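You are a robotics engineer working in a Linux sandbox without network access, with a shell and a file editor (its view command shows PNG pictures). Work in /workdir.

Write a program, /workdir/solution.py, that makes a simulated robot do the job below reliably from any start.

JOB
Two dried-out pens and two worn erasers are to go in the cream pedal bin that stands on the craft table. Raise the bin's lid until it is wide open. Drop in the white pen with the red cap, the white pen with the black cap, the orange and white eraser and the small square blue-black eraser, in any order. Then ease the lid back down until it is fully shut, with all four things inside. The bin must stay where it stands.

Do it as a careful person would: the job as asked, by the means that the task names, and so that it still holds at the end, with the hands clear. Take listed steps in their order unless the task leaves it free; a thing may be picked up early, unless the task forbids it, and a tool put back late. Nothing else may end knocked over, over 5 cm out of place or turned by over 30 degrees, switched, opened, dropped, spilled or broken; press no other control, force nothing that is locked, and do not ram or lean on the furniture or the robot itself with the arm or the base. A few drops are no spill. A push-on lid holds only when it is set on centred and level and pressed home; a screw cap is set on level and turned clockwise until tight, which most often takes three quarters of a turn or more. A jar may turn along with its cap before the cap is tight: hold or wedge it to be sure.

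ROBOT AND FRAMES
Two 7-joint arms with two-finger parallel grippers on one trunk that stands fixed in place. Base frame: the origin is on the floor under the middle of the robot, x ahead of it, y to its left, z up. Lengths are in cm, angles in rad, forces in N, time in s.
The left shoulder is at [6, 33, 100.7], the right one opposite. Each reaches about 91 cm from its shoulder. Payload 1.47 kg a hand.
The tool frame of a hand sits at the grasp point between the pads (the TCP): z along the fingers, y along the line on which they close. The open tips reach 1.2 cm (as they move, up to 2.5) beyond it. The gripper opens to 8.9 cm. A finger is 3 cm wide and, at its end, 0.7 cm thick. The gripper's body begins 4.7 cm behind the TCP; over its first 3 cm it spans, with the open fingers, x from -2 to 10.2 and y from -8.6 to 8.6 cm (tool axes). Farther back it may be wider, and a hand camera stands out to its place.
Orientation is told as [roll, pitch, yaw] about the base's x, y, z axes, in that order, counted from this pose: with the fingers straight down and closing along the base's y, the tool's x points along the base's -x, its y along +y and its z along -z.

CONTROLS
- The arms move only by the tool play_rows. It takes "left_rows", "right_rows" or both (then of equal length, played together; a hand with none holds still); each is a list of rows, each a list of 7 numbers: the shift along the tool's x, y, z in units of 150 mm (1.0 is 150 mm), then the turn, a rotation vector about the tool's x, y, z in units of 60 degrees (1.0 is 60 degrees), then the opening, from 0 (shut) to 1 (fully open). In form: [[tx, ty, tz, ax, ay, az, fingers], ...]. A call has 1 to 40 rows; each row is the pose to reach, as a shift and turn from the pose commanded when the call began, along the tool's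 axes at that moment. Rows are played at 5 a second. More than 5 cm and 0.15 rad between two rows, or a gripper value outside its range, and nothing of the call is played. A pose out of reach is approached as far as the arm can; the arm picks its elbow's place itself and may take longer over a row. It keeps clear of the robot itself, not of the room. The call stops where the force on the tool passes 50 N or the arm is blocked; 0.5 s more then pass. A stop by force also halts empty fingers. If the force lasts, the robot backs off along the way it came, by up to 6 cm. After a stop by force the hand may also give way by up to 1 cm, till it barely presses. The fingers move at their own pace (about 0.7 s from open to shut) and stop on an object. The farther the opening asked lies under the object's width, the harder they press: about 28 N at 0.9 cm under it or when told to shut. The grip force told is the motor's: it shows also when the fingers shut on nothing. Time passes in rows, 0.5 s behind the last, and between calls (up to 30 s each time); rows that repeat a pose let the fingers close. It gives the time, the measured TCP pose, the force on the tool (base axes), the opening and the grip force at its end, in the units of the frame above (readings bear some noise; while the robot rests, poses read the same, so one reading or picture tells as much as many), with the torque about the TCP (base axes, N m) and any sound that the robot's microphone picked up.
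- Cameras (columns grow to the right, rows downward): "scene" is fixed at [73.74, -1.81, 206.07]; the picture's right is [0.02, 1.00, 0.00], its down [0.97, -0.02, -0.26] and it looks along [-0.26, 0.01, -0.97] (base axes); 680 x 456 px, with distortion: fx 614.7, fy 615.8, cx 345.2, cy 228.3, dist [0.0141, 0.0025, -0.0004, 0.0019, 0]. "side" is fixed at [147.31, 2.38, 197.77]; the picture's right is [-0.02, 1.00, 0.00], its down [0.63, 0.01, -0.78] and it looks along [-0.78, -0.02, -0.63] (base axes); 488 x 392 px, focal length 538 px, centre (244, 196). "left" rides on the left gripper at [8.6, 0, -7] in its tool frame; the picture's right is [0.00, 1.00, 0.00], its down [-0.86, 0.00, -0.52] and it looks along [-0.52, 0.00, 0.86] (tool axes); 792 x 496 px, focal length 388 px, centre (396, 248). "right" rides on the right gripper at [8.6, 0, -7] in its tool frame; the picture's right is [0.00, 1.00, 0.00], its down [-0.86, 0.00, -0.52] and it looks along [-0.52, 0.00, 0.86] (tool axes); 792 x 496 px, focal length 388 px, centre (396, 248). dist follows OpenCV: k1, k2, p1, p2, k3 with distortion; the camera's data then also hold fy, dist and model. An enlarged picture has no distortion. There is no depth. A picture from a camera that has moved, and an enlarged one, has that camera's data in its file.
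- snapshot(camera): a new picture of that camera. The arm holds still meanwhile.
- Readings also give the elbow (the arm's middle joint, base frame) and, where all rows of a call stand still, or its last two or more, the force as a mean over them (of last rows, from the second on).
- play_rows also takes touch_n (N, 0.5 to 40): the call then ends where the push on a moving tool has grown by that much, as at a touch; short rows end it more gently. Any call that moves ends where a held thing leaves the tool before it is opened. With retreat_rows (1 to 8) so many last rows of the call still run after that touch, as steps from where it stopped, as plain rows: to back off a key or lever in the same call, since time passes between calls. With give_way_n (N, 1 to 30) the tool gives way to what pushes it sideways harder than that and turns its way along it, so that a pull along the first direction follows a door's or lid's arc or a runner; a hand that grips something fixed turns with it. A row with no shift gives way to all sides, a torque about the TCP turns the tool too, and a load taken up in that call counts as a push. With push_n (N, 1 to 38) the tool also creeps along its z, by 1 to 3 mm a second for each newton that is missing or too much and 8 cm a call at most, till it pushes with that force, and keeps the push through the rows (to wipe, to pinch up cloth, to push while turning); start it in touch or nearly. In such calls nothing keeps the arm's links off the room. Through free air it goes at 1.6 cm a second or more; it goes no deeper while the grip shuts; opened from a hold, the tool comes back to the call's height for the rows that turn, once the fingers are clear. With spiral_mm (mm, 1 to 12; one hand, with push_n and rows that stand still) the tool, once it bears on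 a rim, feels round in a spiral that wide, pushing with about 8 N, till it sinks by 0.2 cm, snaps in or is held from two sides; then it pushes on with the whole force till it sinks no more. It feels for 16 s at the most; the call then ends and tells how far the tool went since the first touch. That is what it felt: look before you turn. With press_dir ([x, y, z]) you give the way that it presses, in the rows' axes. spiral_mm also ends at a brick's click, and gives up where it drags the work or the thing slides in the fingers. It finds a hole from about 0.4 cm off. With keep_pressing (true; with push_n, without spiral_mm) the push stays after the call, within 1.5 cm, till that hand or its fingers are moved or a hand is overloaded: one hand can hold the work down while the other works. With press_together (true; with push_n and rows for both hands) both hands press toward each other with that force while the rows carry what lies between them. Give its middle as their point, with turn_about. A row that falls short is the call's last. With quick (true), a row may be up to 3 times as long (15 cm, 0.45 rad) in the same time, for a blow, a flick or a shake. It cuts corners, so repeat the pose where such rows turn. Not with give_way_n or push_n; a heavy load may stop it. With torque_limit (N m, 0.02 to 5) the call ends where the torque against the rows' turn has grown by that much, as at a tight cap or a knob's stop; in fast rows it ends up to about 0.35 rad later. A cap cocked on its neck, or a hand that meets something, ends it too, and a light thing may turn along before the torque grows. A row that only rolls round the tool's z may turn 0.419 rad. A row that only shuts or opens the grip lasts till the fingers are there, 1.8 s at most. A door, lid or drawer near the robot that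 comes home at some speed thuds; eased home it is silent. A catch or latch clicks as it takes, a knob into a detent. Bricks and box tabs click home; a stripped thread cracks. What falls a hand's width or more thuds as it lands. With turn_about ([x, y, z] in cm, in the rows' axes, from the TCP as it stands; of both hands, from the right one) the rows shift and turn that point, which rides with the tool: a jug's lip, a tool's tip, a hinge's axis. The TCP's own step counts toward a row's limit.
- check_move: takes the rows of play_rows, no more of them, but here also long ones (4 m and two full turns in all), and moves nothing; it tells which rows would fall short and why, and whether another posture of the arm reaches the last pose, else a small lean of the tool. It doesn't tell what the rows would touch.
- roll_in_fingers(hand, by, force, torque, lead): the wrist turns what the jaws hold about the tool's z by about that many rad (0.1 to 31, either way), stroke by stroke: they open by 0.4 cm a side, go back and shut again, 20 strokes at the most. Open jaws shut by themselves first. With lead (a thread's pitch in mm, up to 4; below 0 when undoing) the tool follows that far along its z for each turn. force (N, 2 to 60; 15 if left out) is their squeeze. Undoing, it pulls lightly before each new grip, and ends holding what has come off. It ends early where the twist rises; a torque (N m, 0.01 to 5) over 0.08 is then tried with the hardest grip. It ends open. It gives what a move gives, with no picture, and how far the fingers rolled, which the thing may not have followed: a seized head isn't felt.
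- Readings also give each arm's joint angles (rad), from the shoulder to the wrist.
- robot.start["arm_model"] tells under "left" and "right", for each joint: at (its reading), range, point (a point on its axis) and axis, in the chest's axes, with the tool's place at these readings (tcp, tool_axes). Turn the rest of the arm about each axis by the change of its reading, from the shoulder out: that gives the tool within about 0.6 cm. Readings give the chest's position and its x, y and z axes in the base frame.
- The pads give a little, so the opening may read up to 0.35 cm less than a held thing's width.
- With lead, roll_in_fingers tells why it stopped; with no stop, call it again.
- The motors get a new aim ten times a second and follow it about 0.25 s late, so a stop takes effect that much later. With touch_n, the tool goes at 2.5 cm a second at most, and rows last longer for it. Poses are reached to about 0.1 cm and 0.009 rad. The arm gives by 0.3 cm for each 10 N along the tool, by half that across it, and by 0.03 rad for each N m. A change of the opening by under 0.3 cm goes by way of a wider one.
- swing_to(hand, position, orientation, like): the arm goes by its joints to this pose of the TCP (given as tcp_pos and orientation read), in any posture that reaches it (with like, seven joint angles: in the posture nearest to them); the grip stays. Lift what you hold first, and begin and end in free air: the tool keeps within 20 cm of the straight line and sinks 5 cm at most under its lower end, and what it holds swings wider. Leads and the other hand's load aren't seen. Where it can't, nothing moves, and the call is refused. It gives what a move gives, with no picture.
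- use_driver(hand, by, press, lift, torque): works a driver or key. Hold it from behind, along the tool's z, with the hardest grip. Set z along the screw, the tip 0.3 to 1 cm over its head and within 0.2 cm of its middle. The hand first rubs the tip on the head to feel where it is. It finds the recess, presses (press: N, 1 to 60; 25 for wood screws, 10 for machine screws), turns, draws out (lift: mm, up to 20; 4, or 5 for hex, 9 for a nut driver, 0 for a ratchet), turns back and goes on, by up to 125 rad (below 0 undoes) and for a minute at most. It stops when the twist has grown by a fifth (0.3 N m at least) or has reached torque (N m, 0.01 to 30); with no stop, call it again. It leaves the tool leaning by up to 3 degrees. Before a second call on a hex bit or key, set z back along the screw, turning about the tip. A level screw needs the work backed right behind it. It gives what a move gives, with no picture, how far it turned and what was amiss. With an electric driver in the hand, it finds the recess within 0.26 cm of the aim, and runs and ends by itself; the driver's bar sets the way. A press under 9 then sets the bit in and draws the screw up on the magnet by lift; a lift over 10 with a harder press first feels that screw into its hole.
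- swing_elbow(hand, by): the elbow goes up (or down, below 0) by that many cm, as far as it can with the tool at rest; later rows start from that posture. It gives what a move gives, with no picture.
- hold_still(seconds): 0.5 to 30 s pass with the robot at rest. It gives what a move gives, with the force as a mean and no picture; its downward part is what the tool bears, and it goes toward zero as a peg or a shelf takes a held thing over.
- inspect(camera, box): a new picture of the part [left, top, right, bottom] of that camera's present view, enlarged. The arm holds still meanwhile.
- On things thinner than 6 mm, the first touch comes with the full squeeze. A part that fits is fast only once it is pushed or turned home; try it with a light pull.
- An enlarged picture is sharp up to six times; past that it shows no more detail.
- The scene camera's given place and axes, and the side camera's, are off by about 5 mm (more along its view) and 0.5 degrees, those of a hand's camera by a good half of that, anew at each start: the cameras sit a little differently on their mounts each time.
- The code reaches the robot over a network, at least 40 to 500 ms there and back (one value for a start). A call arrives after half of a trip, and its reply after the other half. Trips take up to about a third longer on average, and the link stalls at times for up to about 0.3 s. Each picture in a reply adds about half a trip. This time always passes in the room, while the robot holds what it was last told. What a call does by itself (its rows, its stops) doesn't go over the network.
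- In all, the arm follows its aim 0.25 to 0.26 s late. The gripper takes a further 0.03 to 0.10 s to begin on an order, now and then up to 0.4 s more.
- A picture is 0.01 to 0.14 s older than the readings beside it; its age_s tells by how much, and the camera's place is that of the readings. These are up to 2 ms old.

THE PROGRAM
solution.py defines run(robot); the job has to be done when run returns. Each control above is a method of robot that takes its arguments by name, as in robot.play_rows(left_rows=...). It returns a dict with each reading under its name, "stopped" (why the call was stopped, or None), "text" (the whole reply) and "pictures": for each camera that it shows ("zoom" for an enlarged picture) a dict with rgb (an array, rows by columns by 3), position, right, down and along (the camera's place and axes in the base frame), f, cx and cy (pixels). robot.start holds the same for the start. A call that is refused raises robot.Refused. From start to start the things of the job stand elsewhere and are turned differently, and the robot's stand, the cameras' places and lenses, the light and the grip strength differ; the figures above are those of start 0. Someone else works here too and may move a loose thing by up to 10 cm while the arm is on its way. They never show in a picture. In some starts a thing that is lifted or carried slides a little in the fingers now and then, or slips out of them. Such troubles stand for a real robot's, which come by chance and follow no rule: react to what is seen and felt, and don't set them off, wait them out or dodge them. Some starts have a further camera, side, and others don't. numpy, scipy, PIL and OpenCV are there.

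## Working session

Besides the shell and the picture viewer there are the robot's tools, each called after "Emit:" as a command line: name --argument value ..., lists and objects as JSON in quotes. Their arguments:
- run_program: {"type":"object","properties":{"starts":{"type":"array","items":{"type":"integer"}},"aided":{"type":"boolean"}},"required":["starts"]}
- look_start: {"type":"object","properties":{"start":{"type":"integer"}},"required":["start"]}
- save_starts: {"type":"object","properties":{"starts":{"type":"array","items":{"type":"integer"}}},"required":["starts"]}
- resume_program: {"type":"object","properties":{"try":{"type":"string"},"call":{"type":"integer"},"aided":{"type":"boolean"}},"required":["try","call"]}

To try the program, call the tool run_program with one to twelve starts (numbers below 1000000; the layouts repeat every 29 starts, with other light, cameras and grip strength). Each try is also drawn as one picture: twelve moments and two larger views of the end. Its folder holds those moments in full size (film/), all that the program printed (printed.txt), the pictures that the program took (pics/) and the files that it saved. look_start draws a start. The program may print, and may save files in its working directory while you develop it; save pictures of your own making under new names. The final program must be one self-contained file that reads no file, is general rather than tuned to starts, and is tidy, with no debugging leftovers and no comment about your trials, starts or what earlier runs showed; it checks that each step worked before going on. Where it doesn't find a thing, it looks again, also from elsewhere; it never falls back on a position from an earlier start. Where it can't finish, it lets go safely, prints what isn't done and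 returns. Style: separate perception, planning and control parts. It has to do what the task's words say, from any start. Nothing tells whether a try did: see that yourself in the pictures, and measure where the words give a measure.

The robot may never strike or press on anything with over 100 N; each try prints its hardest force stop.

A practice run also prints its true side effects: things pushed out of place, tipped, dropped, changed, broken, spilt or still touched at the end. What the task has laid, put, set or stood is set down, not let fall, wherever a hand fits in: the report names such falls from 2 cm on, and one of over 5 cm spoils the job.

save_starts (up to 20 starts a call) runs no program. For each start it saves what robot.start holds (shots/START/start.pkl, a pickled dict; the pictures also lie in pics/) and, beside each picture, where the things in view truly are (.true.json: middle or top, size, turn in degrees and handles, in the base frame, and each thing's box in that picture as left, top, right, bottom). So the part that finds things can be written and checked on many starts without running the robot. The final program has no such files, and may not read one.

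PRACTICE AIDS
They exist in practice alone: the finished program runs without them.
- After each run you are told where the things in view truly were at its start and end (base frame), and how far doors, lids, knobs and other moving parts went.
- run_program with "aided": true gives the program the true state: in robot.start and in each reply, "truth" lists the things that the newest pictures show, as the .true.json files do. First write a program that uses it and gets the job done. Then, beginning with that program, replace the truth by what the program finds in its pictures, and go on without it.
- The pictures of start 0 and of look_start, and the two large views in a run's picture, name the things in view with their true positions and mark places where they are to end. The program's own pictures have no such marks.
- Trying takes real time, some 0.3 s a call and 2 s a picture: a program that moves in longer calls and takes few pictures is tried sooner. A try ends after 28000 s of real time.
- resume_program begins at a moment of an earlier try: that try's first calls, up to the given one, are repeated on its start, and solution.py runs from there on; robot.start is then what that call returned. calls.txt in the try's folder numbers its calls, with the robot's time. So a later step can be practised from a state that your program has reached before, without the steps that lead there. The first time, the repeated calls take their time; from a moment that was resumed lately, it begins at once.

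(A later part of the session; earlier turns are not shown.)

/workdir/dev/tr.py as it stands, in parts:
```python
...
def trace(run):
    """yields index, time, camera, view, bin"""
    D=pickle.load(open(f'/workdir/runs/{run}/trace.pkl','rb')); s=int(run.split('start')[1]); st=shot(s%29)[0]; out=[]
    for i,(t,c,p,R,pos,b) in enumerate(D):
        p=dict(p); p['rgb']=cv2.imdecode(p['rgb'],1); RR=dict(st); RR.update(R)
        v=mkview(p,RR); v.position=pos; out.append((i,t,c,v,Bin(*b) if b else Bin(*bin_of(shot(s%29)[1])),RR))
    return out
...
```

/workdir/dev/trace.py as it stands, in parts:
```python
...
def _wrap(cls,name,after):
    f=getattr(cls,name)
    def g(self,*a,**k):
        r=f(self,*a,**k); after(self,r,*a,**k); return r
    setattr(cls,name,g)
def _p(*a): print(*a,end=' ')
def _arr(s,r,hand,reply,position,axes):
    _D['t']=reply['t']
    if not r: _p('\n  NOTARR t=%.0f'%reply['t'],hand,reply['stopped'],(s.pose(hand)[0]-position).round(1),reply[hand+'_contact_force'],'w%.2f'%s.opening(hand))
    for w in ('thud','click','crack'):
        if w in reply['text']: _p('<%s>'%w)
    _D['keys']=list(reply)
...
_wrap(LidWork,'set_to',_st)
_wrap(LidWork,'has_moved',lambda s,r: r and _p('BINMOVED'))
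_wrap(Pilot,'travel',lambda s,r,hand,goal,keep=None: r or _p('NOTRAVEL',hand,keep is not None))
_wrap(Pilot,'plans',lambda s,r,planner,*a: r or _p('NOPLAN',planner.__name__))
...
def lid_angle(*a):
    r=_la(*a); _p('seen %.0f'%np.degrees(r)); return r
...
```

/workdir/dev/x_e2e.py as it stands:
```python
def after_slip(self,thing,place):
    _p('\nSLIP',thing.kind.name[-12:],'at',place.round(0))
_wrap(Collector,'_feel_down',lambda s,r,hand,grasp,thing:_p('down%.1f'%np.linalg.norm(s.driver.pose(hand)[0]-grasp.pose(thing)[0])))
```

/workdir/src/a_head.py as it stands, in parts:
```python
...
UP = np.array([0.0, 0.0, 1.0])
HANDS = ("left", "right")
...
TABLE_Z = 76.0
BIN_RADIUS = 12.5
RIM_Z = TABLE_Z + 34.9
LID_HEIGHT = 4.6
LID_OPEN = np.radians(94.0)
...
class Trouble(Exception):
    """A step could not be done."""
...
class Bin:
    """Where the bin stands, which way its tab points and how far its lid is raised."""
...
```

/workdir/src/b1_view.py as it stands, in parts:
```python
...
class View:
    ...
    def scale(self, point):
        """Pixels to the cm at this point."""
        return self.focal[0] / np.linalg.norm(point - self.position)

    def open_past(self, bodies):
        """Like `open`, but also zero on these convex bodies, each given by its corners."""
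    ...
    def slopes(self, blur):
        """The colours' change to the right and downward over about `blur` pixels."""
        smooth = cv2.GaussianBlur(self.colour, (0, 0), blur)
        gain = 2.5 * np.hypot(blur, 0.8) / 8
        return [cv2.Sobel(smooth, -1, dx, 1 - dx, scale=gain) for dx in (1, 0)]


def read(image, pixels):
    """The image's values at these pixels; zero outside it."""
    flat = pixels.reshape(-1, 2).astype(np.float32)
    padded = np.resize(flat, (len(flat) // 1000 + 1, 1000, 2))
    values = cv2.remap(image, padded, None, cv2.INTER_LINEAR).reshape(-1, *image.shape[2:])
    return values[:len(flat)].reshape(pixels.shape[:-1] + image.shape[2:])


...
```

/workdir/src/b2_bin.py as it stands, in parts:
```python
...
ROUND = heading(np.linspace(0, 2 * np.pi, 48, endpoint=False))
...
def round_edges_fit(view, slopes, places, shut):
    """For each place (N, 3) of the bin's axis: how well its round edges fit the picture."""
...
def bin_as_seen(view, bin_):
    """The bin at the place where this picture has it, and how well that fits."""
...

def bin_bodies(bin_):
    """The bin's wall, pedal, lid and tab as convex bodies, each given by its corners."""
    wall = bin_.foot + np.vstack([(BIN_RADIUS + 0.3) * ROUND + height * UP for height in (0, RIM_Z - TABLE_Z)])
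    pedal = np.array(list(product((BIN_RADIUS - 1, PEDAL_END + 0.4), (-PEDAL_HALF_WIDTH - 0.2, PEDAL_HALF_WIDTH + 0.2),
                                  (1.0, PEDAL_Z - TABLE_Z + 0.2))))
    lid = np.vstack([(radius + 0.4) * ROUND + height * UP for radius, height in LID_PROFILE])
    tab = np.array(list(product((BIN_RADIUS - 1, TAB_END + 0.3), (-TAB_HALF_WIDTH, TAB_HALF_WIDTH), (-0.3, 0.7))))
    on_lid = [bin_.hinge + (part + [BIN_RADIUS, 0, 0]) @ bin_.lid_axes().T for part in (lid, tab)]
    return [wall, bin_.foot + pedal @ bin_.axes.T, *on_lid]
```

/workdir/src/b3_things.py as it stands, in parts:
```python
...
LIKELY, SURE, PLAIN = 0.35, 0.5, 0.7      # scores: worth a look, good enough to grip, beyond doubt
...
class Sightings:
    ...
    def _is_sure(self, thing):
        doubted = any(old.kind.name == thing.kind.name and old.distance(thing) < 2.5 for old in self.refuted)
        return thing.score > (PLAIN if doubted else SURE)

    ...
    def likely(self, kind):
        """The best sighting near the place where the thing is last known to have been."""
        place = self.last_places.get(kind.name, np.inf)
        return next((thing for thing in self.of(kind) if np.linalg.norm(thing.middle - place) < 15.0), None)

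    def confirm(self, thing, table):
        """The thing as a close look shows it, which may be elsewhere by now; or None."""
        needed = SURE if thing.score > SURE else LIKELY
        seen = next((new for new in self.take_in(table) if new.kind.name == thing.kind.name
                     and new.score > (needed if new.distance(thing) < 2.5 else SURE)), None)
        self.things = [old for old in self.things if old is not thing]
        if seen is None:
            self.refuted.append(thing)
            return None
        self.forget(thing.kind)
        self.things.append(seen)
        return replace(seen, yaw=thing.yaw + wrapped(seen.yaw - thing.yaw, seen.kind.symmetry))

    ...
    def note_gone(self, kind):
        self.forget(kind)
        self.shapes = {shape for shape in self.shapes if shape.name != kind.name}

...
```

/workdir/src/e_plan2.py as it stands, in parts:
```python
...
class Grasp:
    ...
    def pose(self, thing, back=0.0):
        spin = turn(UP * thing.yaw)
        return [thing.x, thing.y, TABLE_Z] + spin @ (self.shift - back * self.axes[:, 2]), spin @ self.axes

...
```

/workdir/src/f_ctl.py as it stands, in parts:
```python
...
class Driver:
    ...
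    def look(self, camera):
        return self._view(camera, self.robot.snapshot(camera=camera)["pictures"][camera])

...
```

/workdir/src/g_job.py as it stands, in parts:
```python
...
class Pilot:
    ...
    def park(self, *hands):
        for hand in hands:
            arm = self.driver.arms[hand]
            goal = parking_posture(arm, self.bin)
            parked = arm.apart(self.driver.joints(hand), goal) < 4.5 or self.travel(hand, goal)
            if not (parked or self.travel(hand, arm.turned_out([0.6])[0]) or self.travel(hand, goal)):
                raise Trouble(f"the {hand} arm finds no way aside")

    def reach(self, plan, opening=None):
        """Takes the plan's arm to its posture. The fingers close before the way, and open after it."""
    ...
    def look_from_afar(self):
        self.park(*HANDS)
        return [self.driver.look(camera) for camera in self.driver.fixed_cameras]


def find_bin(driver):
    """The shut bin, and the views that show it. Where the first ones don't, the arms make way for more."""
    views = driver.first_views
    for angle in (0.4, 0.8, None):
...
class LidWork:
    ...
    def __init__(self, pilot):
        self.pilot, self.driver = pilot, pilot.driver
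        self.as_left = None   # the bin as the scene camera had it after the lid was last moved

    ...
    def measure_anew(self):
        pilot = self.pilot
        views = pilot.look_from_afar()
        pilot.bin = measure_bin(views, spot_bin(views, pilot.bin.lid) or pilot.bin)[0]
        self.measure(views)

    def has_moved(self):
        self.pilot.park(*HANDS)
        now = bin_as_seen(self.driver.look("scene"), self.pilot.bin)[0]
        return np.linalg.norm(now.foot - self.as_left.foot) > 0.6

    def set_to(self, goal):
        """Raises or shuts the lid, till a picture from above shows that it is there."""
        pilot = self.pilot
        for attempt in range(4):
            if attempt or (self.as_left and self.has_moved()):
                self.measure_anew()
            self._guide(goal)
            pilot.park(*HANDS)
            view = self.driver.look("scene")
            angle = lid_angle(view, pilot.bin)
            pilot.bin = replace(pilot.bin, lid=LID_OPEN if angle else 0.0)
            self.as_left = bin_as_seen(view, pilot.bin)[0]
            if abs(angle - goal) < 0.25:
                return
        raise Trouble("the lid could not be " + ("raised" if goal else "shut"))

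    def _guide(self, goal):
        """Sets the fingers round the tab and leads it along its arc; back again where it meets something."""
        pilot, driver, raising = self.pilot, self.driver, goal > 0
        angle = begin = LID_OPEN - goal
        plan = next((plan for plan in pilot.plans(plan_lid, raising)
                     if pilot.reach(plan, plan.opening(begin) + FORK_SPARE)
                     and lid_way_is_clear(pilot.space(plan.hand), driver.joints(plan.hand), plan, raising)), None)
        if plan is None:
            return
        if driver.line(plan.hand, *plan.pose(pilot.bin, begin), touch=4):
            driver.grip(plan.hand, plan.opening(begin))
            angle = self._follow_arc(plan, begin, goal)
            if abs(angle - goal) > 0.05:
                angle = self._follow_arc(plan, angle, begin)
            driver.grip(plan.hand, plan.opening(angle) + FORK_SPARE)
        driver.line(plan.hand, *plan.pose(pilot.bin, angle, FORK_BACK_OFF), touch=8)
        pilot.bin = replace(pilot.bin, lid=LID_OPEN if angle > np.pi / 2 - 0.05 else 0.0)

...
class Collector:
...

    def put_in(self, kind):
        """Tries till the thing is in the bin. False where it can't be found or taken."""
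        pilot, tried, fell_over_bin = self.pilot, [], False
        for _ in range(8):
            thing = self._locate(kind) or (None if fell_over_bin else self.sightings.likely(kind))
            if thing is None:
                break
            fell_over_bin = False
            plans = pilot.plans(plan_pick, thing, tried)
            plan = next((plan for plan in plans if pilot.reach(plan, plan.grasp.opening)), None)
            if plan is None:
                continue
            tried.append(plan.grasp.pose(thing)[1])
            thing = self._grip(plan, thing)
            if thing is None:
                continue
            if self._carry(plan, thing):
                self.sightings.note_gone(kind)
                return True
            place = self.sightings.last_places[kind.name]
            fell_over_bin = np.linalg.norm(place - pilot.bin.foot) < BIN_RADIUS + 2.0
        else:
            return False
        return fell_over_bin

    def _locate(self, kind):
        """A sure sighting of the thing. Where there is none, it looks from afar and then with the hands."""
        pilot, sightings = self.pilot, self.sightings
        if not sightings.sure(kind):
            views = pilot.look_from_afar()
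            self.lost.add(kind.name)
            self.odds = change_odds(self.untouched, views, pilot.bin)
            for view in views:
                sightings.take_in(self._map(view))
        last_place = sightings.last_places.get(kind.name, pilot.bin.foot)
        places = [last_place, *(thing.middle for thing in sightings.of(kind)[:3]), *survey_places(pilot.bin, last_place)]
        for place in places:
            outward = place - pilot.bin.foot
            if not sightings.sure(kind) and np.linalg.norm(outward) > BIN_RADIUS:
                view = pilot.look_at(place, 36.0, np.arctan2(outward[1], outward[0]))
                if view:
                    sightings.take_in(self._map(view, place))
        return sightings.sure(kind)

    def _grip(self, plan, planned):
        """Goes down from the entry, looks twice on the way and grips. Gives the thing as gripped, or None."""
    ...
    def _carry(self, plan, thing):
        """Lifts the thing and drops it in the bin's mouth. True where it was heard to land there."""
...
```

```bash
cd /workdir && python - <<'EOF'
p='src/b2_bin.py'; s=open(p).read()
s=s.replace('''def bin_bodies(bin_):''','''def bin_has_gained(before, after, bin_):
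    """Whether something has come to lie on the open bin's floor between two pictures from above."""
    beside = sum(after.open_past([bin_.foot + 11.0 * ROUND + height * UP]) for height in (BIN_FLOOR, RIM_Z - TABLE_Z))
    shown = (before.open * after.open_past(bin_bodies(bin_)[2:]) > 0.99) & (beside == 0)
    change = cv2.GaussianBlur((after.colour - before.colour).mean(-1), (0, 0), 1.5)[shown]
    return shown.any() and (np.abs(change - np.median(change)) > 0.2).sum() > 2.0 * after.scale(bin_.foot) ** 2


def bin_bodies(bin_):''')
open(p,'w').write(s)
p='src/a_head.py'; s=open(p).read()
s=s.replace('''RIM_Z = TABLE_Z + 34.9
''','''BIN_FLOOR = 2.4           # over the table
RIM_Z = TABLE_Z + 34.9
''')
open(p,'w').write(s)
p='src/b3_things.py'; s=open(p).read()
s=s.replace("needed = SURE if thing.score > SURE else LIKELY","needed = SURE if self._is_sure(thing) else LIKELY")
open(p,'w').write(s)
p='src/g_job.py'; s=open(p).read()
a=s.index('    def put_in(self, kind):'); b=s.index('    def _locate(self, kind):')
s=s[:a]+'''    def put_in(self, kind):
        """Tries till the thing is heard or seen to be in the bin. False where it can't be found or taken.

        A thing that fell over the bin and is nowhere on the table lies in a hidden part of the bin."""
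        pilot, sightings, tried, fell_over_bin = self.pilot, self.sightings, [], False
        before = pilot.look_from_above()
        for _ in range(8):
            thing = self._locate(kind) or (None if fell_over_bin else sightings.likely(kind))
            if thing is None:
                break
            fell_over_bin &= thing.score < PLAIN
            plans = pilot.plans(plan_pick, thing, tried)
            plan = next((plan for plan in plans if pilot.reach(plan, plan.grasp.opening)), None)
            if plan is None:
                continue
            tried.append(plan.grasp.pose(thing)[1])
            thing = self._grip(plan, thing)
            if thing is None:
                continue
            if self._carry(plan, thing) or bin_has_gained(before, pilot.look_from_above(), pilot.bin):
                sightings.note_gone(kind)
                return True
            fell_over_bin = np.linalg.norm(sightings.last_places[kind.name] - pilot.bin.foot) < BIN_RADIUS + 2.0
        return fell_over_bin

'''+s[b:]
s=s.replace('''        return [self.driver.look(camera) for camera in self.driver.fixed_cameras]
''','''        return [self.driver.look(camera) for camera in self.driver.fixed_cameras]

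    def look_from_above(self):
        self.park(*HANDS)
        return self.driver.look("scene")
''')
s=s.replace('''        self.pilot.park(*HANDS)
        now = bin_as_seen(self.driver.look("scene"), self.pilot.bin)[0]
''','''        now = bin_as_seen(self.pilot.look_from_above(), self.pilot.bin)[0]
''')
s=s.replace('''            pilot.park(*HANDS)
            view = self.driver.look("scene")
''','''            view = pilot.look_from_above()
''')
open(p,'w').write(s)
EOF
cat >> dev/trace.py <<'EOF'
_bg=bin_has_gained
def bin_has_gained(*a):
    r=_bg(*a); _p('GAINED' if r else 'notgained'); return r
EOF
cd dev && export OMP_NUM_THREADS=1 && python - <<'EOF'
from tr import *
D=trace('037_start17'); E=[e for e in D if e[2]=='scene']
b=Bin(60.08,-29.89,np.radians(180.4),LID_OPEN)
for i,t,c,v,_,R in E: 
    s,q=bin_as_seen(v,b); print(i,round(t),'%.2f %.2f q%.2f'%(s.x,s.y,q))
EOF
```

```text
1 0 59.08 -30.70 q0.61
6 65 60.02 -31.14 q0.47
8 65 60.02 -31.14 q0.47
12 112 60.02 -31.14 q0.47
20 221 60.01 -31.20 q0.47
26 321 59.08 -30.45 q0.47
31 376 59.08 -30.45 q0.47
37 466 59.08 -30.45 q0.47
41 542 59.08 -30.45 q0.48
43 542 59.08 -30.45 q0.47
46 613 59.08 -30.70 q0.60
```

```bash
cd /workdir/dev && export OMP_NUM_THREADS=1 && cat > t_m1.py <<'EOF'
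from tr import *
R=[];S={.4:[],.7:[],1.:[]}
for run in sorted(glob.glob('/workdir/runs/03[4578]*'))[int(sys.argv[1])::2]:
    run=os.path.basename(run); E=[e for e in trace(run) if e[2]=='scene' and e[4].lid]
    if len(E)<2: continue
    b=E[0][4]; seen,q=bin_as_seen(E[0][3],b)
    fit=lambda v,d=np.zeros(3): round_edges_fit(v,v.slopes(.8),np.array([[seen.x,seen.y,0.]])+d,False)
    r=[fit(e[3])[0]/q for e in E[1:-1]]
    if r: R.append((round(min(r),2),run))
    for d in S: S[d]+=list(fit(E[0][3],d*ROUND[::6])/q)
print(sorted(R)[:6]); print({d:np.percentile(S[d],[50,90,100]).round(2) for d in S})
EOF
(python t_m1.py 0 & python t_m1.py 1; wait)
```

```text
[(np.float64(0.49), '038_start1'), (np.float64(0.99), '034_start84'), (np.float64(0.99), '035_start6'), (np.float64(0.99), '035_start8'), (np.float64(0.99), '037_start3'), (np.float64(0.99), '038_start5')]
{0.4: array([0.8 , 0.91, 1.06]), 0.7: array([0.7 , 0.85, 1.15]), 1.0: array([0.65, 0.8 , 0.9 ])}
[(np.float64(0.95), '035_start7'), (np.float64(0.96), '037_start17'), (np.float64(0.99), '035_start1'), (np.float64(0.99), '038_start14'), (np.float64(0.99), '038_start24'), (np.float64(1.0), '034_start110')]
{0.4: array([0.78, 0.91, 0.96]), 0.7: array([0.7 , 0.84, 1.01]), 1.0: array([0.62, 0.8 , 0.91])}
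```

```bash
cd /workdir && python - <<'EOF'
p='src/b2_bin.py'; s=open(p).read()
s=s.replace('''def bin_has_gained(''','''def bin_has_moved(before, after, bin_):
    """Whether the bin's edges have left their places between two pictures of a fixed camera."""
    seen = bin_as_seen(before, bin_)[0]
    old, new = (round_edges_fit(view, view.slopes(0.8), np.array([[seen.x, seen.y, 0.0]]), not bin_.lid)[0]
                for view in (before, after))
    return new < 0.85 * old


def bin_has_gained(''')
open(p,'w').write(s)
p='src/g_job.py'; s=open(p).read()
a=s.index('    def has_moved(self):'); b=s.index('    def _guide(self, goal):')
s=s[:a]+'''    def set_to(self, goal):
        """Raises or shuts the lid, till a picture from above shows that it is there."""
        pilot = self.pilot
        for attempt in range(4):
            if attempt or (self.as_left and bin_has_moved(self.as_left, pilot.look_from_above(), pilot.bin)):
                self.measure_anew()
            self._guide(goal)
            self.as_left = pilot.look_from_above()
            angle = lid_angle(self.as_left, pilot.bin)
            pilot.bin = replace(pilot.bin, lid=LID_OPEN if angle else 0.0)
            if abs(angle - goal) < 0.25:
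                return
        raise Trouble("the lid could not be " + ("raised" if goal else "shut"))

'''+s[b:]
s=s.replace("self.as_left = None   # the bin as the scene camera had it after the lid was last moved","self.as_left = None   # the view from above after the lid was last moved")
open(p,'w').write(s)
p='dev/trace.py'; s=open(p).read()
s=s.replace("_wrap(LidWork,'has_moved',lambda s,r: r and _p('BINMOVED'))\n","_wrap(LidWork,'measure_anew',lambda s,r: _p('ANEW'))\n")
s=s.replace("if not r: _p('\\n  NOTARR t=%.0f'%reply['t'],hand,reply['stopped'],","if not r: _p('\\n  NOTARR t=%.0f'%reply['t'],hand,str(reply['stopped']).split(': ')[-1][:22],")
open(p,'w').write(s)
EOF
sed -i 's/^SLIPS=2/SLIPS=1/' dev/x_slip.py; cat dev/x_slip.py dev/x_e2e.py > /tmp/x.py; sh mk.sh dev /tmp/x.py
```

```text
2040 solution.py
```

Emit:
run_program --starts '[2,4,7,11,16,20,22,25]'

```text
start 2: the program ran to its end; ended at 401 s after 194 calls; force stops 0; side effects: none; picture: runs/039_start2/film.png
truly, at the start (base frame, cm): pedal bin lid middle [57.8, 1.2, 112.3], turned to -0.0 degrees (shut 0.0, open 94.0); eraser middle [59.1, 32.6, 76.6], turned 172.0 degrees; pedal bin middle [57.7, 1.2, 93.2], turned 88.0 degrees; navy eraser block middle [54.7, -32.6, 76.6], turned 27.0 degrees; black fine liner middle [47.1, -24.7, 76.6], turned 0.0 degrees; red fine liner middle [46.0, 26.4, 76.6], turned 0.0 degrees
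truly, at the end (base frame, cm): pedal bin lid middle [57.8, 1.2, 112.3], turned to -0.0 degrees (shut 0.0, open 94.0); eraser middle [60.1, -1.6, 79.0], turned -123.0 degrees; pedal bin middle [57.7, 1.2, 93.2], turned 88.0 degrees; navy eraser block middle [62.0, 10.0, 79.7], turned 54.0 degrees
truly, parts that move: pedal bin lid turns from 0 (shut) to 94 (open) degrees: -0 at the start, -0 to 94 on the way, -0 at the end; pedal turns from 0 (shut) to 6 (open) degrees: -0 at the start, -0 to -0 on the way, -0 at the end; heat tool switch slides from 0 (shut) to 8 (open) mm: 0 at the start, 0 to 0 on the way, 0 at the end; stamp cleaner pump slides from 0 (shut) to 6 (open) mm: -0 at the start, -0 to -0 on the way, -0 at the end; stamping platform lid turns from 0 (shut) to 115 (open) degrees: -0.2 at the start, -0.2 to -0.2 on the way, -0.2 at the end
L(66,1) L(66,1) BIN 57.72 1.09 yaw 357.7 (+90: 87.7) n=6 
ARC left c0.6 0>94 t=85 seen 94 AFAR 
red ca t=96 (46.3 26.7 90 s1.00) 0.2/s0.93 0.3/s0.84 down0.1 l c3.6 q0[0,0,0,0,0] w1.14 <thud> NOTIN [60.  2. 76.] 
SLIP  the red cap at [ 60.   2. 112.] GAINED 
black  t=152 (47.2 -24.3 89 s1.00) 0.1/s0.96 0.2/s0.97 down0.1 r c2.9 q0[0,0,0,0,0] w1.12 <thud> NOTIN [59. -0. 76.] 
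SLIP he black cap at [ 59.  -0. 112.] GAINED 
orange t=206 (59.4 32.8 167 s0.88) 0.5/s0.99 0.6/s0.98 down0.1 l c3.6 q0[0,2,0,0,0] w2.20 <thud> NOTIN [60.  2. 76.] 
SLIP white eraser at [ 60.   2. 113.] GAINED 
blue-b t=257 (54.8 -32.5 26 s0.78) 0.2/s0.91 0.2/s0.86 down0.0 r c3.5 q0[0,0,0,0,0] w2.78 <thud> NOTRAVEL right True NOTIN [ 61. -26.  76.] 
SLIP black eraser at [ 61. -26. 106.] notgained AFAR 
blue-b t=291 (57.4 -30.8 32 s0.88) (58.3 -29.5 32 s0.64) (58.3 -29.5 32 s0.76) down0.0 r c2.7 q1[0,0,0,0,0] w2.76 <thud> 
ARC right c0.9 94>0 t=388 seen 0 Done: all four things are in the bin and its lid is shut.
cpu 29 t 401

start 4: the program ran to its end; ended at 932 s after 355 calls; force stops 0; side effects: red pen is still touched; red pen/cap is still touched; picture: runs/039_start4/film.png
truly, at the start (base frame, cm): pedal bin lid middle [51.1, -0.5, 112.3], turned to -0.0 degrees (shut 0.0, open 94.0); eraser middle [41.4, 34.3, 76.6], turned 127.0 degrees; pedal bin middle [51.1, -0.4, 93.2], turned 0.0 degrees; navy eraser block middle [42.6, -19.9, 76.6], turned -39.0 degrees; black fine liner middle [32.1, -24.7, 76.6], turned 0.0 degrees; red fine liner middle [31.0, 26.4, 76.6], turned 0.0 degrees
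truly, at the end (base frame, cm): pedal bin lid middle [51.1, -0.5, 112.3], turned to -0.0 degrees (shut 0.0, open 94.0); pedal bin middle [51.1, -0.4, 93.2], turned 0.0 degrees; red fine liner middle [9.8, 26.3, 74.6], turned -73.0 degrees
truly, parts that move: pedal bin lid turns from 0 (shut) to 94 (open) degrees: -0 at the start, -0 to 94 on the way, -0 at the end; pedal turns from 0 (shut) to 6 (open) degrees: -0 at the start, -0 to -0 on the way, -0 at the end; stamping platform lid turns from 0 (shut) to 115 (open) degrees: -0.2 at the start, -0.2 to -0.2 on the way, -0.2 at the end; stamp cleaner pump slides from 0 (shut) to 6 (open) mm: -0 at the start, -0 to -0 on the way, -0 at the end; heat tool switch slides from 0 (shut) to 8 (open) mm: 0 at the start, 0 to 0 on the way, 0 at the end; embossing machine crank turns from 0 (shut) to 360 (open) degrees: 0 at the start, 0 to 0 on the way, 0 at the end; embossing folder turns from 0 (shut) to 115 (open) degrees: -0 at the start, -0 to -0 on the way, -0 at the end; seal press lever turns from 24 (shut) to 0 (open) degrees: 24 at the start, 24 to 24 on the way, 24 at the end
L(51,-9) L(51,-9) BIN 51.11 -0.47 yaw 270.1 (+90: 0.1) n=6 
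ARC left c0.8 0>94 t=70 seen 94 AFAR 
red ca t=90 (31.0 26.5 90 s1.00) 0.2/s1.00 0.2/s1.00 down0.2 r c2.0 q0[0,2,0,0,0] w1.12 <thud> NOTRAVEL right True NOTIN [40. 10. 76.] 
SLIP  the red cap at [ 40.  10. 143.] notgained AFAR L(40,10) L(41,18) L(30,-0) L(62,18) L(41,-19) L(72,-0) L(45,46) L(62,-19) L(72,46) L(45,-46) L(72,-46) 
red ca t=275 None 
black  t=292 (32.2 -24.3 89 s0.99) 0.2/s1.00 0.3/s0.99 down0.2 r c2.1 q0[0,-3,0,0,0] w1.14 <thud> 
SLIP he black cap at [ 49.  -2. 113.] 
orange t=338 (42.5 35.4 126 s1.00) (41.4 34.3 127 s0.99) (41.3 34.4 127 s0.95) down0.1 l c3.2 q0[0,0,0,0,0] NOGRIP AFAR 
orange t=379 (47.6 31.5 131 s1.00) (46.5 30.5 129 s0.99) (46.5 30.5 127 s0.96) l c5.5 q1[0,-3,0,0,0] NOGRIP 
orange t=400 (46.5 30.5 127 s0.96) 0.0/s1.00 0.0/s1.00 down0.3 l c5.8 q1[-2,3,0,0,0] w6.40 <thud> NOTRAVEL left True NOTIN [59. 15. 76.] 
SLIP white eraser at [ 59.  15. 144.] notgained AFAR 
orange t=458 (81.5 -4.7 -109 s0.54) (80.4 -5.1 -110 s0.85) (80.4 -5.0 -110 s0.86) down0.3 r c27.1 q0[-1,-5,-9,3,1] w2.20 <thud> 
blue-b t=522 (43.6 -18.9 51 s0.53) (42.5 -20.1 49 s0.78) (42.5 -20.1 50 s0.83) down0.2 r c4.1 q0[-1,0,-3,0,0] w2.80 <thud> NOTRAVEL right True NOTIN [52. -5. 76.] 
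SLIP black eraser at [ 52.  -5. 117.] notgained AFAR L(62,-19) L(41,-19) L(72,-0) L(30,-0) L(62,18) L(41,18) L(45,-46) L(72,-46) L(45,46) L(72,46) 
blue-b t=685 None AFAR L(40,10) L(41,18) L(30,-0) L(62,18) L(41,-19) L(72,-0) L(45,46) L(62,-19) L(72,46) L(45,-46) L(72,-46) 
red ca t=843 None 
ARC left c0.6 94>0 t=914 seen 0 Not done: the pen with the red cap is not in the bin.
cpu 77 t 931

start 7: the program ran to its end; ended at 582 s after 232 calls; force stops 0; side effects: none; picture: runs/039_start7/film.png
truly, at the start (base frame, cm): pedal bin lid middle [56.5, -1.4, 112.3], turned to -0.0 degrees (shut 0.0, open 94.0); eraser middle [48.1, 24.5, 76.6], turned -116.0 degrees; pedal bin middle [56.4, -1.4, 93.2], turned 87.0 degrees; navy eraser block middle [53.9, -36.1, 76.6], turned 130.0 degrees; black fine liner middle [37.1, -24.7, 76.6], turned 0.0 degrees; red fine liner middle [36.0, 26.4, 76.6], turned 0.0 degrees
truly, at the end (base frame, cm): pedal bin lid middle [56.5, -1.4, 112.3], turned to -0.0 degrees (shut 0.0, open 94.0); eraser middle [59.3, -3.7, 79.0], turned -111.0 degrees; pedal bin middle [56.4, -1.4, 93.2], turned 87.0 degrees; navy eraser block middle [54.4, 0.2, 80.1], turned -77.0 degrees
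truly, parts that move: pedal bin lid turns from 0 (shut) to 94 (open) degrees: -0 at the start, -0 to 94 on the way, -0 at the end; pedal turns from 0 (shut) to 6 (open) degrees: -0 at the start, -0 to -0 on the way, -0 at the end; seal press lever turns from 24 (shut) to 0 (open) degrees: 24 at the start, 24 to 24 on the way, 24 at the end; stamping platform lid turns from 0 (shut) to 115 (open) degrees: -0.2 at the start, -0.2 to -0.2 on the way, -0.2 at the end; heat tool switch slides from 0 (shut) to 8 (open) mm: 0 at the start, 0 to 0 on the way, 0 at the end; stamp cleaner pump slides from 0 (shut) to 6 (open) mm: -0 at the start, -0 to -0 on the way, -0 at the end; tag punch lever turns from 24 (shut) to 0 (open) degrees: 24 at the start, 24 to 24 on the way, 24 at the end
L(65,-2) L(65,-2) BIN 56.50 -1.39 yaw 357.0 (+90: 87.0) n=6 
ARC right c1.2 0>94 t=98 seen 94 AFAR 
red ca t=113 (35.9 26.6 90 s1.00) 0.2/s0.97 0.3/s0.79 down0.1 l c3.8 q0[0,0,0,0,0] w1.13 <thud> NOTRAVEL left True NOTIN [47. 21. 76.] 
SLIP  the red cap at [ 47.  21. 108.] notgained AFAR 
red ca t=160 (36.2 10.1 42 s0.96) 0.7/s1.00 0.7/s0.98 down0.1 r c3.7 q0[0,2,0,0,0] w1.13 NOTRAVEL right True <thud> 
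black  t=237 (36.7 -24.8 89 s0.99) 0.9/s1.00 0.8/s0.99 down0.1 r c2.8 q0[0,0,0,0,0] w1.12 <thud> NOTRAVEL right True NOTIN [ 42. -25.  76.] 
SLIP he black cap at [ 42. -25. 102.] notgained AFAR 
black  t=273 (36.4 -25.1 87 s0.98) 0.8/s1.00 0.8/s0.82 down0.1 r c3.3 q0[0,0,0,0,0] w1.13 <thud> 
orange t=350 (47.8 24.4 -119 s0.99) 0.4/s1.00 0.4/s0.98 down0.1 l c2.9 q0[0,0,0,0,0] w2.18 <thud> NOTIN [58. -0. 76.] 
SLIP white eraser at [ 58.  -0. 111.] GAINED 
blue-b t=404 (53.6 -36.7 40 s0.86) 0.8/s0.70 0.8/s0.90 down0.0 r c3.2 q1[0,0,0,0,0] w2.80 NOTIN [ 53. -35.  76.] 
SLIP black eraser at [ 53. -35.  90.] notgained AFAR 
blue-b t=446 (53.4 -36.1 36 s0.90) 0.8/s0.92 0.8/s0.83 down0.1 r c2.4 q0[0,0,0,0,0] w2.80 <thud> 
ARC right c0.6 94>0 t=566 seen 0 Done: all four things are in the bin and its lid is shut.
cpu 39 t 581

start 11: the program ran to its end; ended at 411 s after 179 calls; force stops 0; side effects: none; picture: runs/039_start11/film.png
truly, at the start (base frame, cm): pedal bin lid middle [55.8, -14.5, 112.3], turned to -0.0 degrees (shut 0.0, open 94.0); eraser middle [46.2, 7.7, 76.6], turned 75.0 degrees; pedal bin middle [55.8, -14.4, 93.2], turned 9.0 degrees; navy eraser block middle [46.5, -45.1, 76.6], turned -165.0 degrees; black fine liner middle [37.1, -29.7, 76.6], turned 0.0 degrees; red fine liner middle [36.0, 21.4, 76.6], turned 0.0 degrees
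truly, at the end (base frame, cm): pedal bin lid middle [55.8, -14.5, 112.3], turned to -0.0 degrees (shut 0.0, open 94.0); eraser middle [54.3, -17.2, 79.0], turned 78.0 degrees; pedal bin middle [55.8, -14.4, 93.2], turned 9.0 degrees; navy eraser block middle [57.9, -19.9, 79.0], turned -124.0 degrees; red fine liner middle [60.5, -10.7, 79.0], turned 66.0 degrees
truly, parts that move: pedal bin lid turns from 0 (shut) to 94 (open) degrees: -0 at the start, -0 to 94 on the way, -0 at the end; pedal turns from 0 (shut) to 6 (open) degrees: -0 at the start, -0 to -0 on the way, -0 at the end; stamp cleaner pump slides from 0 (shut) to 6 (open) mm: -0 at the start, -0 to -0 on the way, -0 at the end; heat tool switch slides from 0 (shut) to 8 (open) mm: 0 at the start, 0 to 0 on the way, 0 at the end; stamping platform lid turns from 0 (shut) to 115 (open) degrees: -0.2 at the start, -0.2 to -0.2 on the way, -0.2 at the end
L(57,-23) L(57,-23) BIN 55.69 -14.17 yaw 279.4 (+90: 9.4) n=6 
ARC right c1.0 0>94 t=54 seen 96 AFAR 
red ca t=66 (36.0 21.7 90 s1.00) 0.2/s1.00 0.2/s1.00 down0.1 r c1.8 q0[0,0,0,0,0] w1.11 <thud> NOTRAVEL right True NOTIN [ 48. -10.  76.] 
SLIP  the red cap at [ 48. -10. 134.] GAINED 
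black  t=109 (37.2 -29.5 89 s1.00) 0.3/s0.99 0.3/s1.00 down0.1 r c1.6 q0[0,0,0,0,0] w1.13 NOTIN [ 37. -29.  76.] 
SLIP he black cap at [ 37. -29.  90.] notgained AFAR 
black  t=135 (36.3 -28.6 89 s0.97) (37.3 -29.1 89 s1.00) (37.3 -29.0 89 s0.88) down0.0 r c2.3 q0[0,0,0,0,0] w1.13 NOTRAVEL right True NOTRAVEL right True <thud> 
orange t=214 (45.3 8.8 77 s0.99) (46.2 7.6 75 s1.00) (46.2 7.7 75 s1.00) down0.1 r c3.6 q1[0,-3,0,0,0] w6.22 <thud> NOTIN [41.  9. 76.] 
SLIP white eraser at [41.  9. 96.] notgained AFAR 
orange t=250 (41.8 10.4 64 s0.99) (42.5 9.5 63 s1.00) (42.5 9.4 63 s1.00) down0.2 r c2.7 q0[0,4,0,0,0] w2.19 <thud> 
blue-b t=300 (45.7 -44.2 15 s0.57) 0.9/s0.90 0.9/s0.90 down0.1 r c1.4 q0[0,0,0,0,0] w2.79 <thud> 
SLIP black eraser at [ 54. -16. 113.] 
ARC right c0.7 94>0 t=394 seen 0 Done: all four things are in the bin and its lid is shut.
cpu 32 t 410

start 16: the program ran to its end; ended at 713 s after 323 calls; force stops 0; side effects: navy eraser is still touched; navy eraser was dropped, not set down; picture: runs/039_start16/film.png
truly, at the start (base frame, cm): pedal bin lid middle [64.9, -5.0, 112.3], turned to -0.0 degrees (shut 0.0, open 94.0); eraser middle [46.6, 8.8, 76.6], turned 153.0 degrees; pedal bin middle [65.0, -5.0, 93.2], turned -90.0 degrees; navy eraser block middle [45.0, -13.6, 76.6], turned -72.0 degrees; black fine liner middle [47.1, -24.7, 76.6], turned 0.0 degrees; red fine liner middle [46.0, 26.4, 76.6], turned 0.0 degrees
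truly, at the end (base frame, cm): pedal bin lid middle [64.9, -5.0, 112.3], turned to -0.0 degrees (shut 0.0, open 94.0); pedal bin middle [65.0, -5.0, 93.2], turned -90.0 degrees; navy eraser block middle [10.1, -7.7, 14.6], turned -92.0 degrees
truly, parts that move: pedal bin lid turns from 0 (shut) to 94 (open) degrees: -0 at the start, -0 to 94 on the way, -0 at the end; pedal turns from 0 (shut) to 6 (open) degrees: -0 at the start, -0 to -0 on the way, -0 at the end; heat tool switch slides from 0 (shut) to 8 (open) mm: 0 at the start, 0 to 0 on the way, 0 at the end; stamp cleaner pump slides from 0 (shut) to 6 (open) mm: -0 at the start, -0 to -0 on the way, -0 at the end; stamping platform lid turns from 0 (shut) to 115 (open) degrees: -0.2 at the start, -0.2 to -0.2 on the way, -0.2 at the end; embossing folder turns from 0 (shut) to 115 (open) degrees: -0 at the start, -0 to -0 on the way, -0 at the end; embossing machine bed slides from 0 (shut) to 235 (open) mm: 0 at the start, 0 to 0 on the way, 0 at the end; seal press lever turns from 24 (shut) to 0 (open) degrees: 24 at the start, 24 to 24 on the way, 24 at the end
L(57,-5) L(57,-5) BIN 65.06 -5.01 yaw 180.9 (+90: -89.1) n=6 
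ARC right c7.4 0>94 t=64 seen 94 AFAR 
red ca t=80 (46.0 26.8 90 s1.00) 0.2/s1.00 0.2/s1.00 down0.1 r c2.7 q0[0,2,0,0,0] w1.11 <thud> 
black  t=122 (47.4 -24.3 90 s1.00) 0.3/s0.98 0.3/s0.85 down0.1 r c2.3 q0[0,0,0,0,0] w1.08 <thud> NOTIN [ 47. -24.  76.] 
SLIP he black cap at [ 47. -24.  97.] notgained AFAR 
black  t=164 (47.5 -25.1 89 s1.00) 0.8/s1.00 0.7/s1.00 down0.1 r c2.5 q0[0,2,0,0,0] w1.10 <thud> 
orange t=209 (47.1 8.2 151 s0.99) 0.6/s1.00 0.6/s1.00 down0.0 r c2.1 q0[0,0,0,0,0] w2.22 <thud> NOTRAVEL right True NOTIN [50.  7. 76.] 
SLIP white eraser at [ 50.   7. 120.] notgained AFAR 
orange t=240 (50.3 8.0 127 s1.00) 0.6/s1.00 0.5/s1.00 down0.0 r c2.2 q0[0,-1,0,0,0] w2.22 <thud> 
blue-b t=285 (45.1 -13.8 20 s0.70) 0.0/s0.82 0.1/s0.88 down0.1 r c3.6 q0[0,0,0,0,0] w2.79 <thud> <click> NOTRAVEL right True NOTIN [45. -8. 76.] 
SLIP black eraser at [ 45.  -8. 126.] notgained AFAR 
blue-b t=325 (90.8 35.5 21 s0.61 EDGE) None l c13.8 q0[0,7,3,0,0] NOGRIP AFAR L(91,35) L(91,36) L(85,35) L(74,48) L(72,46) L(76,13) NOPLAN plan_look L(86,-5)X L(55,13) L(45,46) L(76,-23) L(44,-5) L(55,-23) L(72,-46) L(45,-46) 
blue-b t=466 None AFAR L(91,35) L(91,36) L(85,35) L(74,48) L(72,46) L(76,13) L(86,-5) L(55,13) L(45,46) L(76,-23) L(44,-5) L(55,-23) L(72,-46) L(45,-46) 
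blue-b t=628 None 
ARC right c7.1 94>0 t=702 seen 0 Not done: the blue-black eraser is not in the bin.
cpu 63 t 713

start 20: the program ran to its end; ended at 467 s after 202 calls; force stops 0; side effects: none; picture: runs/039_start20/film.png
truly, at the start (base frame, cm): pedal bin lid middle [62.1, 10.1, 112.3], turned to -0.0 degrees (shut 0.0, open 94.0); eraser middle [41.5, 20.5, 76.6], turned -135.0 degrees; pedal bin middle [62.0, 10.1, 93.2], turned 105.0 degrees; navy eraser block middle [46.2, -24.2, 76.6], turned 108.0 degrees; black fine liner middle [47.1, -14.7, 76.6], turned 0.0 degrees; red fine liner middle [46.0, 36.4, 76.6], turned 0.0 degrees
truly, at the end (base frame, cm): pedal bin lid middle [62.1, 10.1, 112.3], turned to -0.0 degrees (shut 0.0, open 94.0); pedal bin middle [62.0, 10.1, 93.2], turned 105.0 degrees; navy eraser block middle [63.8, 7.2, 79.0], turned 104.0 degrees
truly, parts that move: pedal bin lid turns from 0 (shut) to 94 (open) degrees: -0 at the start, -0 to 94 on the way, -0 at the end; pedal turns from 0 (shut) to 6 (open) degrees: -0 at the start, -0 to -0 on the way, -0 at the end; heat tool switch slides from 0 (shut) to 8 (open) mm: 0 at the start, 0 to 0 on the way, 0 at the end; stamp cleaner pump slides from 0 (shut) to 6 (open) mm: -0 at the start, -0 to -0 on the way, -0 at the end
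L(70,12) L(70,12) BIN 61.85 10.04 yaw 14.5 (+90: 104.5) n=6 
ARC left c0.8 0>94 t=76 seen 95 AFAR 
red ca t=86 (45.8 36.7 90 s1.00) 0.2/s0.94 0.1/s0.79 down0.2 l c2.3 q0[0,0,0,0,0] w1.12 <thud> 
SLIP  the red cap at [ 63.  11. 111.] 
black  t=133 (47.2 -14.0 89 s1.00) 0.3/s0.91 0.3/s0.90 down0.2 l c5.0 q0[0,0,0,0,0] w1.13 <thud> NOTRAVEL left True NOTIN [46. -8. 76.] 
SLIP he black cap at [ 46.  -8. 139.] notgained AFAR 
black  t=185 (45.3 -18.2 65 s0.93) 0.2/s0.91 0.2/s0.70 down0.1 l c4.3 q0[0,0,0,0,0] w1.11 <thud> AFAR L(42,21) 
orange t=248 (41.3 20.4 -135 s0.80) 0.2/s0.84 0.3/s0.89 down0.1 l c2.1 q0[0,1,0,0,0] w2.17 <thud> NOTRAVEL left True NOTIN [63. 13. 76.] 
SLIP white eraser at [ 63.  13. 116.] GAINED 
blue-b t=280 (46.1 -24.1 18 s0.82) 0.4/s0.86 0.5/s0.84 down0.2 l c4.0 q1[0,2,0,0,0] NOGRIP AFAR 
blue-b t=313 (50.0 -19.1 26 s0.83) 0.4/s0.82 0.4/s0.91 down0.1 l c4.5 q0[0,3,0,0,0] w2.81 
  NOTARR t=344 left the held thing left th [-13.8 -31.7  -8.1] [-0.2, 1.0, 2.3] w0.00 <thud> NOTRAVEL left True NOTIN [ 49. -19.  76.] 
SLIP black eraser at [ 49. -19. 113.] notgained AFAR 
blue-b t=355 (46.9 -21.1 18 s0.78) 0.3/s0.89 0.2/s0.90 down0.2 l c3.8 q0[0,-4,0,0,0] w2.80 <thud> 
ARC left c0.8 94>0 t=454 seen 0 Done: all four things are in the bin and its lid is shut.
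cpu 43 t 467

start 22: the program ran to its end; ended at 697 s after 280 calls; force stops 0; side effects: none; picture: runs/039_start22/film.png
truly, at the start (base frame, cm): pedal bin lid middle [43.6, 4.9, 112.3], turned to -0.0 degrees (shut 0.0, open 94.0); eraser middle [43.7, 28.8, 76.6], turned -151.0 degrees; pedal bin middle [43.6, 4.8, 93.2], turned 178.0 degrees; navy eraser block middle [49.7, -33.6, 76.6], turned -78.0 degrees; black fine liner middle [37.1, -19.7, 76.6], turned 0.0 degrees; red fine liner middle [36.0, 31.4, 76.6], turned 0.0 degrees
truly, at the end (base frame, cm): pedal bin lid middle [43.6, 4.9, 112.3], turned to -0.0 degrees (shut 0.0, open 94.0); eraser middle [46.5, 9.0, 79.0], turned -109.0 degrees; pedal bin middle [43.6, 4.8, 93.2], turned 178.0 degrees; navy eraser block middle [96.8, -6.6, 76.6], turned -145.0 degrees; red fine liner middle [35.5, 15.3, 78.8], turned -84.0 degrees
truly, parts that move: pedal bin lid turns from 0 (shut) to 94 (open) degrees: -0 at the start, -0 to 94 on the way, -0 at the end; pedal turns from 0 (shut) to 6 (open) degrees: -0 at the start, -0 to -0 on the way, -0 at the end; stamping platform lid turns from 0 (shut) to 115 (open) degrees: -0.2 at the start, -0.2 to -0.2 on the way, -0.2 at the end; stamp cleaner pump slides from 0 (shut) to 6 (open) mm: -0 at the start, -0 to -0 on the way, -0 at the end; heat tool switch slides from 0 (shut) to 8 (open) mm: 0 at the start, 0 to 0 on the way, 0 at the end; seal press lever turns from 24 (shut) to 0 (open) degrees: 24 at the start, 24 to 24 on the way, 24 at the end; embossing machine crank turns from 0 (shut) to 360 (open) degrees: 0 at the start, 0 to 0 on the way, 0 at the end; tag punch lever turns from 24 (shut) to 0 (open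) degrees: 24 at the start, 24 to 24 on the way, 24 at the end
L(44,13) L(44,13) BIN 43.59 4.68 yaw 88.2 (+90: 178.2) n=6 
ARC right c0.9 0>94 t=62 seen 93 AFAR 
red ca t=85 (35.8 31.7 90 s1.00) 0.3/s1.00 0.3/s1.00 down0.1 l c2.9 q0[0,-1,0,0,0] w1.10 <thud> NOTRAVEL left True NOTIN [49. 17. 76.] 
SLIP  the red cap at [ 49.  17. 121.] notgained AFAR L(49,17) L(54,23) L(33,23) L(65,5) L(23,5) L(45,46) L(54,-14) L(33,-14) L(72,46) L(45,-46) L(72,-46) 
red ca t=283 None 
black  t=292 (37.2 -20.1 90 s1.00) 0.7/s0.86 0.7/s0.93 down0.1 r c3.4 q0[0,0,0,0,0] w1.11 <thud> NOTRAVEL right True NOTIN [ 53. -29.  76.] 
SLIP he black cap at [ 53. -29. 120.] notgained AFAR 
black  t=329 (50.3 -30.7 170 s0.96) 0.6/s0.97 r c4.8 q0[0,-1,-5,0,0] NOGRIP 
black  t=347 (50.4 -30.2 170 s0.97) 0.4/s0.72 0.4/s0.60 down0.1 r c6.6 q0[0,0,8,0,0] w1.11 <thud> 
orange t=420 (43.2 28.0 -152 s0.99) 0.8/s0.99 0.9/s0.99 down0.1 l c2.8 q0[0,3,2,0,0] NOGRIP AFAR 
orange t=450 (37.5 30.6 -150 s1.00) 1.0/s1.00 (38.2 31.4 -148 s0.99) down0.1 l c1.8 q0[0,0,0,0,0] w2.19 <thud> NOTRAVEL left True NOTIN [44. 27. 76.] 
SLIP white eraser at [ 44.  27. 109.] notgained AFAR 
orange t=494 (41.9 27.9 -115 s1.00) 0.8/s1.00 0.9/s0.94 down0.1 l c1.7 q0[0,2,0,0,0] w2.21 <thud> 
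blue-b t=543 (48.4 -33.8 19 s0.58) 0.8/s0.67 0.8/s0.82 down0.0 r c2.7 q1[0,0,0,0,0] w2.79 <thud> NOTRAVEL right True NOTIN [51.  4. 76.] 
SLIP black eraser at [ 51.   4. 130.] notgained AFAR 
blue-b t=586 (96.3 -7.2 36 s0.87) NOPLAN plan_pick 
blue-b t=586 (96.3 -7.2 36 s0.87) NOPLAN plan_pick 
blue-b t=586 (96.3 -7.2 36 s0.87) NOPLAN plan_pick 
blue-b t=586 (96.3 -7.2 36 s0.87) NOPLAN plan_pick 
blue-b t=586 (96.3 -7.2 36 s0.87) NOPLAN plan_pick 
blue-b t=586 (96.3 -7.2 36 s0.87) NOPLAN plan_pick 
blue-b t=586 (96.3 -7.2 36 s0.87) NOPLAN plan_pick 
blue-b t=586 (96.3 -7.2 36 s0.87) NOPLAN plan_pick 
blue-b t=586 (96.3 -7.2 36 s0.87) NOPLAN plan_pick 
blue-b t=586 (96.3 -7.2 36 s0.87) NOPLAN plan_pick 
blue-b t=586 (96.3 -7.2 36 s0.87) NOPLAN plan_pick 
blue-b t=586 (96.3 -7.2 36 s0.87) NOPLAN plan_pick 
blue-b t=586 (96.3 -7.2 36 s0.87) NOPLAN plan_pick 
blue-b t=586 (96.3 -7.2 36 s0.87) NOPLAN plan_pick 
blue-b t=586 (96.3 -7.2 36 s0.87) NOPLAN plan_pick 
ARC right c0.9 94>0 t=682 seen 0 Not done: the blue-black eraser is not in the bin.
cpu 95 t 697

start 25: the program ran to its end; ended at 618 s after 232 calls; force stops 0; side effects: red pen was dropped, not set down; eraser was dropped, not set down; picture: runs/039_start25/film.png
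truly, at the start (base frame, cm): pedal bin lid middle [56.8, -11.9, 112.3], turned to -0.0 degrees (shut 0.0, open 94.0); eraser middle [60.6, 29.9, 76.6], turned -30.0 degrees; pedal bin middle [56.8, -11.8, 93.2], turned 3.0 degrees; navy eraser block middle [68.5, -35.5, 76.6], turned 39.0 degrees; black fine liner middle [47.1, -34.7, 76.6], turned 0.0 degrees; red fine liner middle [46.0, 16.4, 76.6], turned 0.0 degrees
truly, at the end (base frame, cm): pedal bin lid middle [56.8, -11.9, 112.3], turned to -0.0 degrees (shut 0.0, open 94.0); eraser middle [59.8, -11.8, 79.0], turned -152.0 degrees; pedal bin middle [56.8, -11.8, 93.2], turned 3.0 degrees; navy eraser block middle [53.7, -13.5, 79.0], turned 82.0 degrees
truly, parts that move: pedal bin lid turns from 0 (shut) to 94 (open) degrees: -0 at the start, -0 to 94 on the way, -0 at the end; pedal turns from 0 (shut) to 6 (open) degrees: -0 at the start, -0 to -0 on the way, -0 at the end; stamping platform lid turns from 0 (shut) to 115 (open) degrees: -0.2 at the start, -0.2 to -0.2 on the way, -0.2 at the end; heat tool switch slides from 0 (shut) to 8 (open) mm: 0 at the start, 0 to 0 on the way, 0 at the end
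L(57,-20) L(57,-20) BIN 56.95 -11.73 yaw 272.7 (+90: 2.7) n=6 
ARC left c1.1 0>94 t=72 seen 94 AFAR 
red ca t=87 (46.5 17.4 89 s0.91) 0.6/s0.99 0.6/s0.91 down0.0 l c3.5 q0[0,0,0,0,0] w1.11 <thud> NOTRAVEL left True NOTIN [ 51. -10.  76.] 
SLIP  the red cap at [ 52. -10. 131.] GAINED 
black  t=136 (47.3 -34.2 89 s1.00) 0.2/s1.00 0.2/s0.96 down0.1 r c2.1 q0[0,0,0,0,0] w1.16 <thud> NOTRAVEL right True NOTIN [ 51. -33.  76.] 
SLIP he black cap at [ 51. -33. 103.] notgained AFAR 
black  t=191 (52.4 -34.6 99 s0.71) 0.5/s0.73 0.5/s0.70 down0.0 r c2.0 q0[0,2,0,0,0] w1.12 <thud> 
orange t=245 (60.1 30.1 -28 s0.99) 0.5/s0.99 0.4/s0.99 down0.1 l c4.4 q0[0,2,0,0,0] w2.19 <thud> NOTRAVEL left True NOTIN [61. 10. 76.] 
SLIP white eraser at [ 61.  10. 146.] notgained AFAR 
orange t=291 (65.4 15.4 76 s0.93) 0.4/s0.82 l c5.9 q0[0,0,1,0,0] NOGRIP 
orange t=312 (65.8 15.6 69 s0.82) 0.1/s0.83 l c15.0 q0[9,0,1,0,0] NOGRIP 
orange t=324 (65.7 15.6 73 s0.83) 0.5/s0.97 0.5/s0.97 down0.1 l c20.8 q1[1,0,0,0,0] w6.36 <thud> 
blue-b t=386 (68.7 -35.9 39 s0.85) 0.6/s0.64 0.6/s0.79 down0.1 r c1.9 q1[0,0,0,0,0] NOGRIP AFAR 
blue-b t=420 (70.1 -28.6 35 s0.83) 0.5/s0.91 0.5/s0.89 down0.1 r c2.7 q1[0,0,0,0,0] w2.80 <thud> NOTIN [ 70. -28.  76.] 
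SLIP black eraser at [ 70. -28.  97.] notgained AFAR 
blue-b t=480 (70.1 -30.0 44 s0.83) 0.6/s0.88 0.6/s0.90 down0.1 r c1.8 q0[0,0,0,0,0] w2.81 <thud> 
ARC left c0.7 94>0 t=601 seen 0 Done: all four things are in the bin and its lid is shut.
cpu 55 t 617
```

```bash
cd /workdir/runs/039_start25 && head -5 calls.txt | cut -c1-220; awk '$0 ~ /./' calls.txt | sed -n '118,165p' | cut -c1-170; cd ..; grep -l "dropped" */printed.txt | head
```

```text
1 3.9 s play_rows
2 5.2 s swing_elbow
3 10.9 s play_rows
4 12.2 s swing_to
5 12.6 s snapshot
118 335.5 s swing_elbow
119 336.9 s play_rows
120 337.3 s snapshot
121 342.4 s play_rows
122 342.7 s snapshot
123 345.3 s play_rows
124 348.6 s play_rows
125 350.4 s play_rows
126 353.7 s play_rows
127 362.9 s play_rows
128 363.9 s play_rows
129 365.1 s swing_to
130 369.6 s play_rows
131 371.6 s play_rows
132 373.7 s play_rows
133 380.5 s play_rows
134 381.9 s swing_elbow
135 384.2 s play_rows
136 385.6 s swing_elbow
137 385.9 s snapshot
138 392.7 s play_rows
139 394.2 s swing_to
140 395.7 s play_rows
141 396.1 s snapshot
142 401.0 s play_rows
143 401.4 s snapshot
144 403.8 s play_rows
145 407.1 s play_rows
146 409.0 s play_rows
147 410.7 s play_rows
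148 413.9 s play_rows
149 418.4 s play_rows
150 419.8 s swing_elbow
151 420.1 s snapshot
152 420.7 s snapshot
153 426.5 s play_rows
154 428.0 s swing_elbow
155 430.3 s play_rows
156 431.7 s swing_elbow
157 434.1 s play_rows
158 435.4 s swing_elbow
159 441.1 s play_rows
160 442.7 s swing_elbow
161 443.1 s snapshot
162 447.9 s play_rows
163 448.3 s snapshot
164 450.7 s play_rows
165 454.0 s play_rows
```

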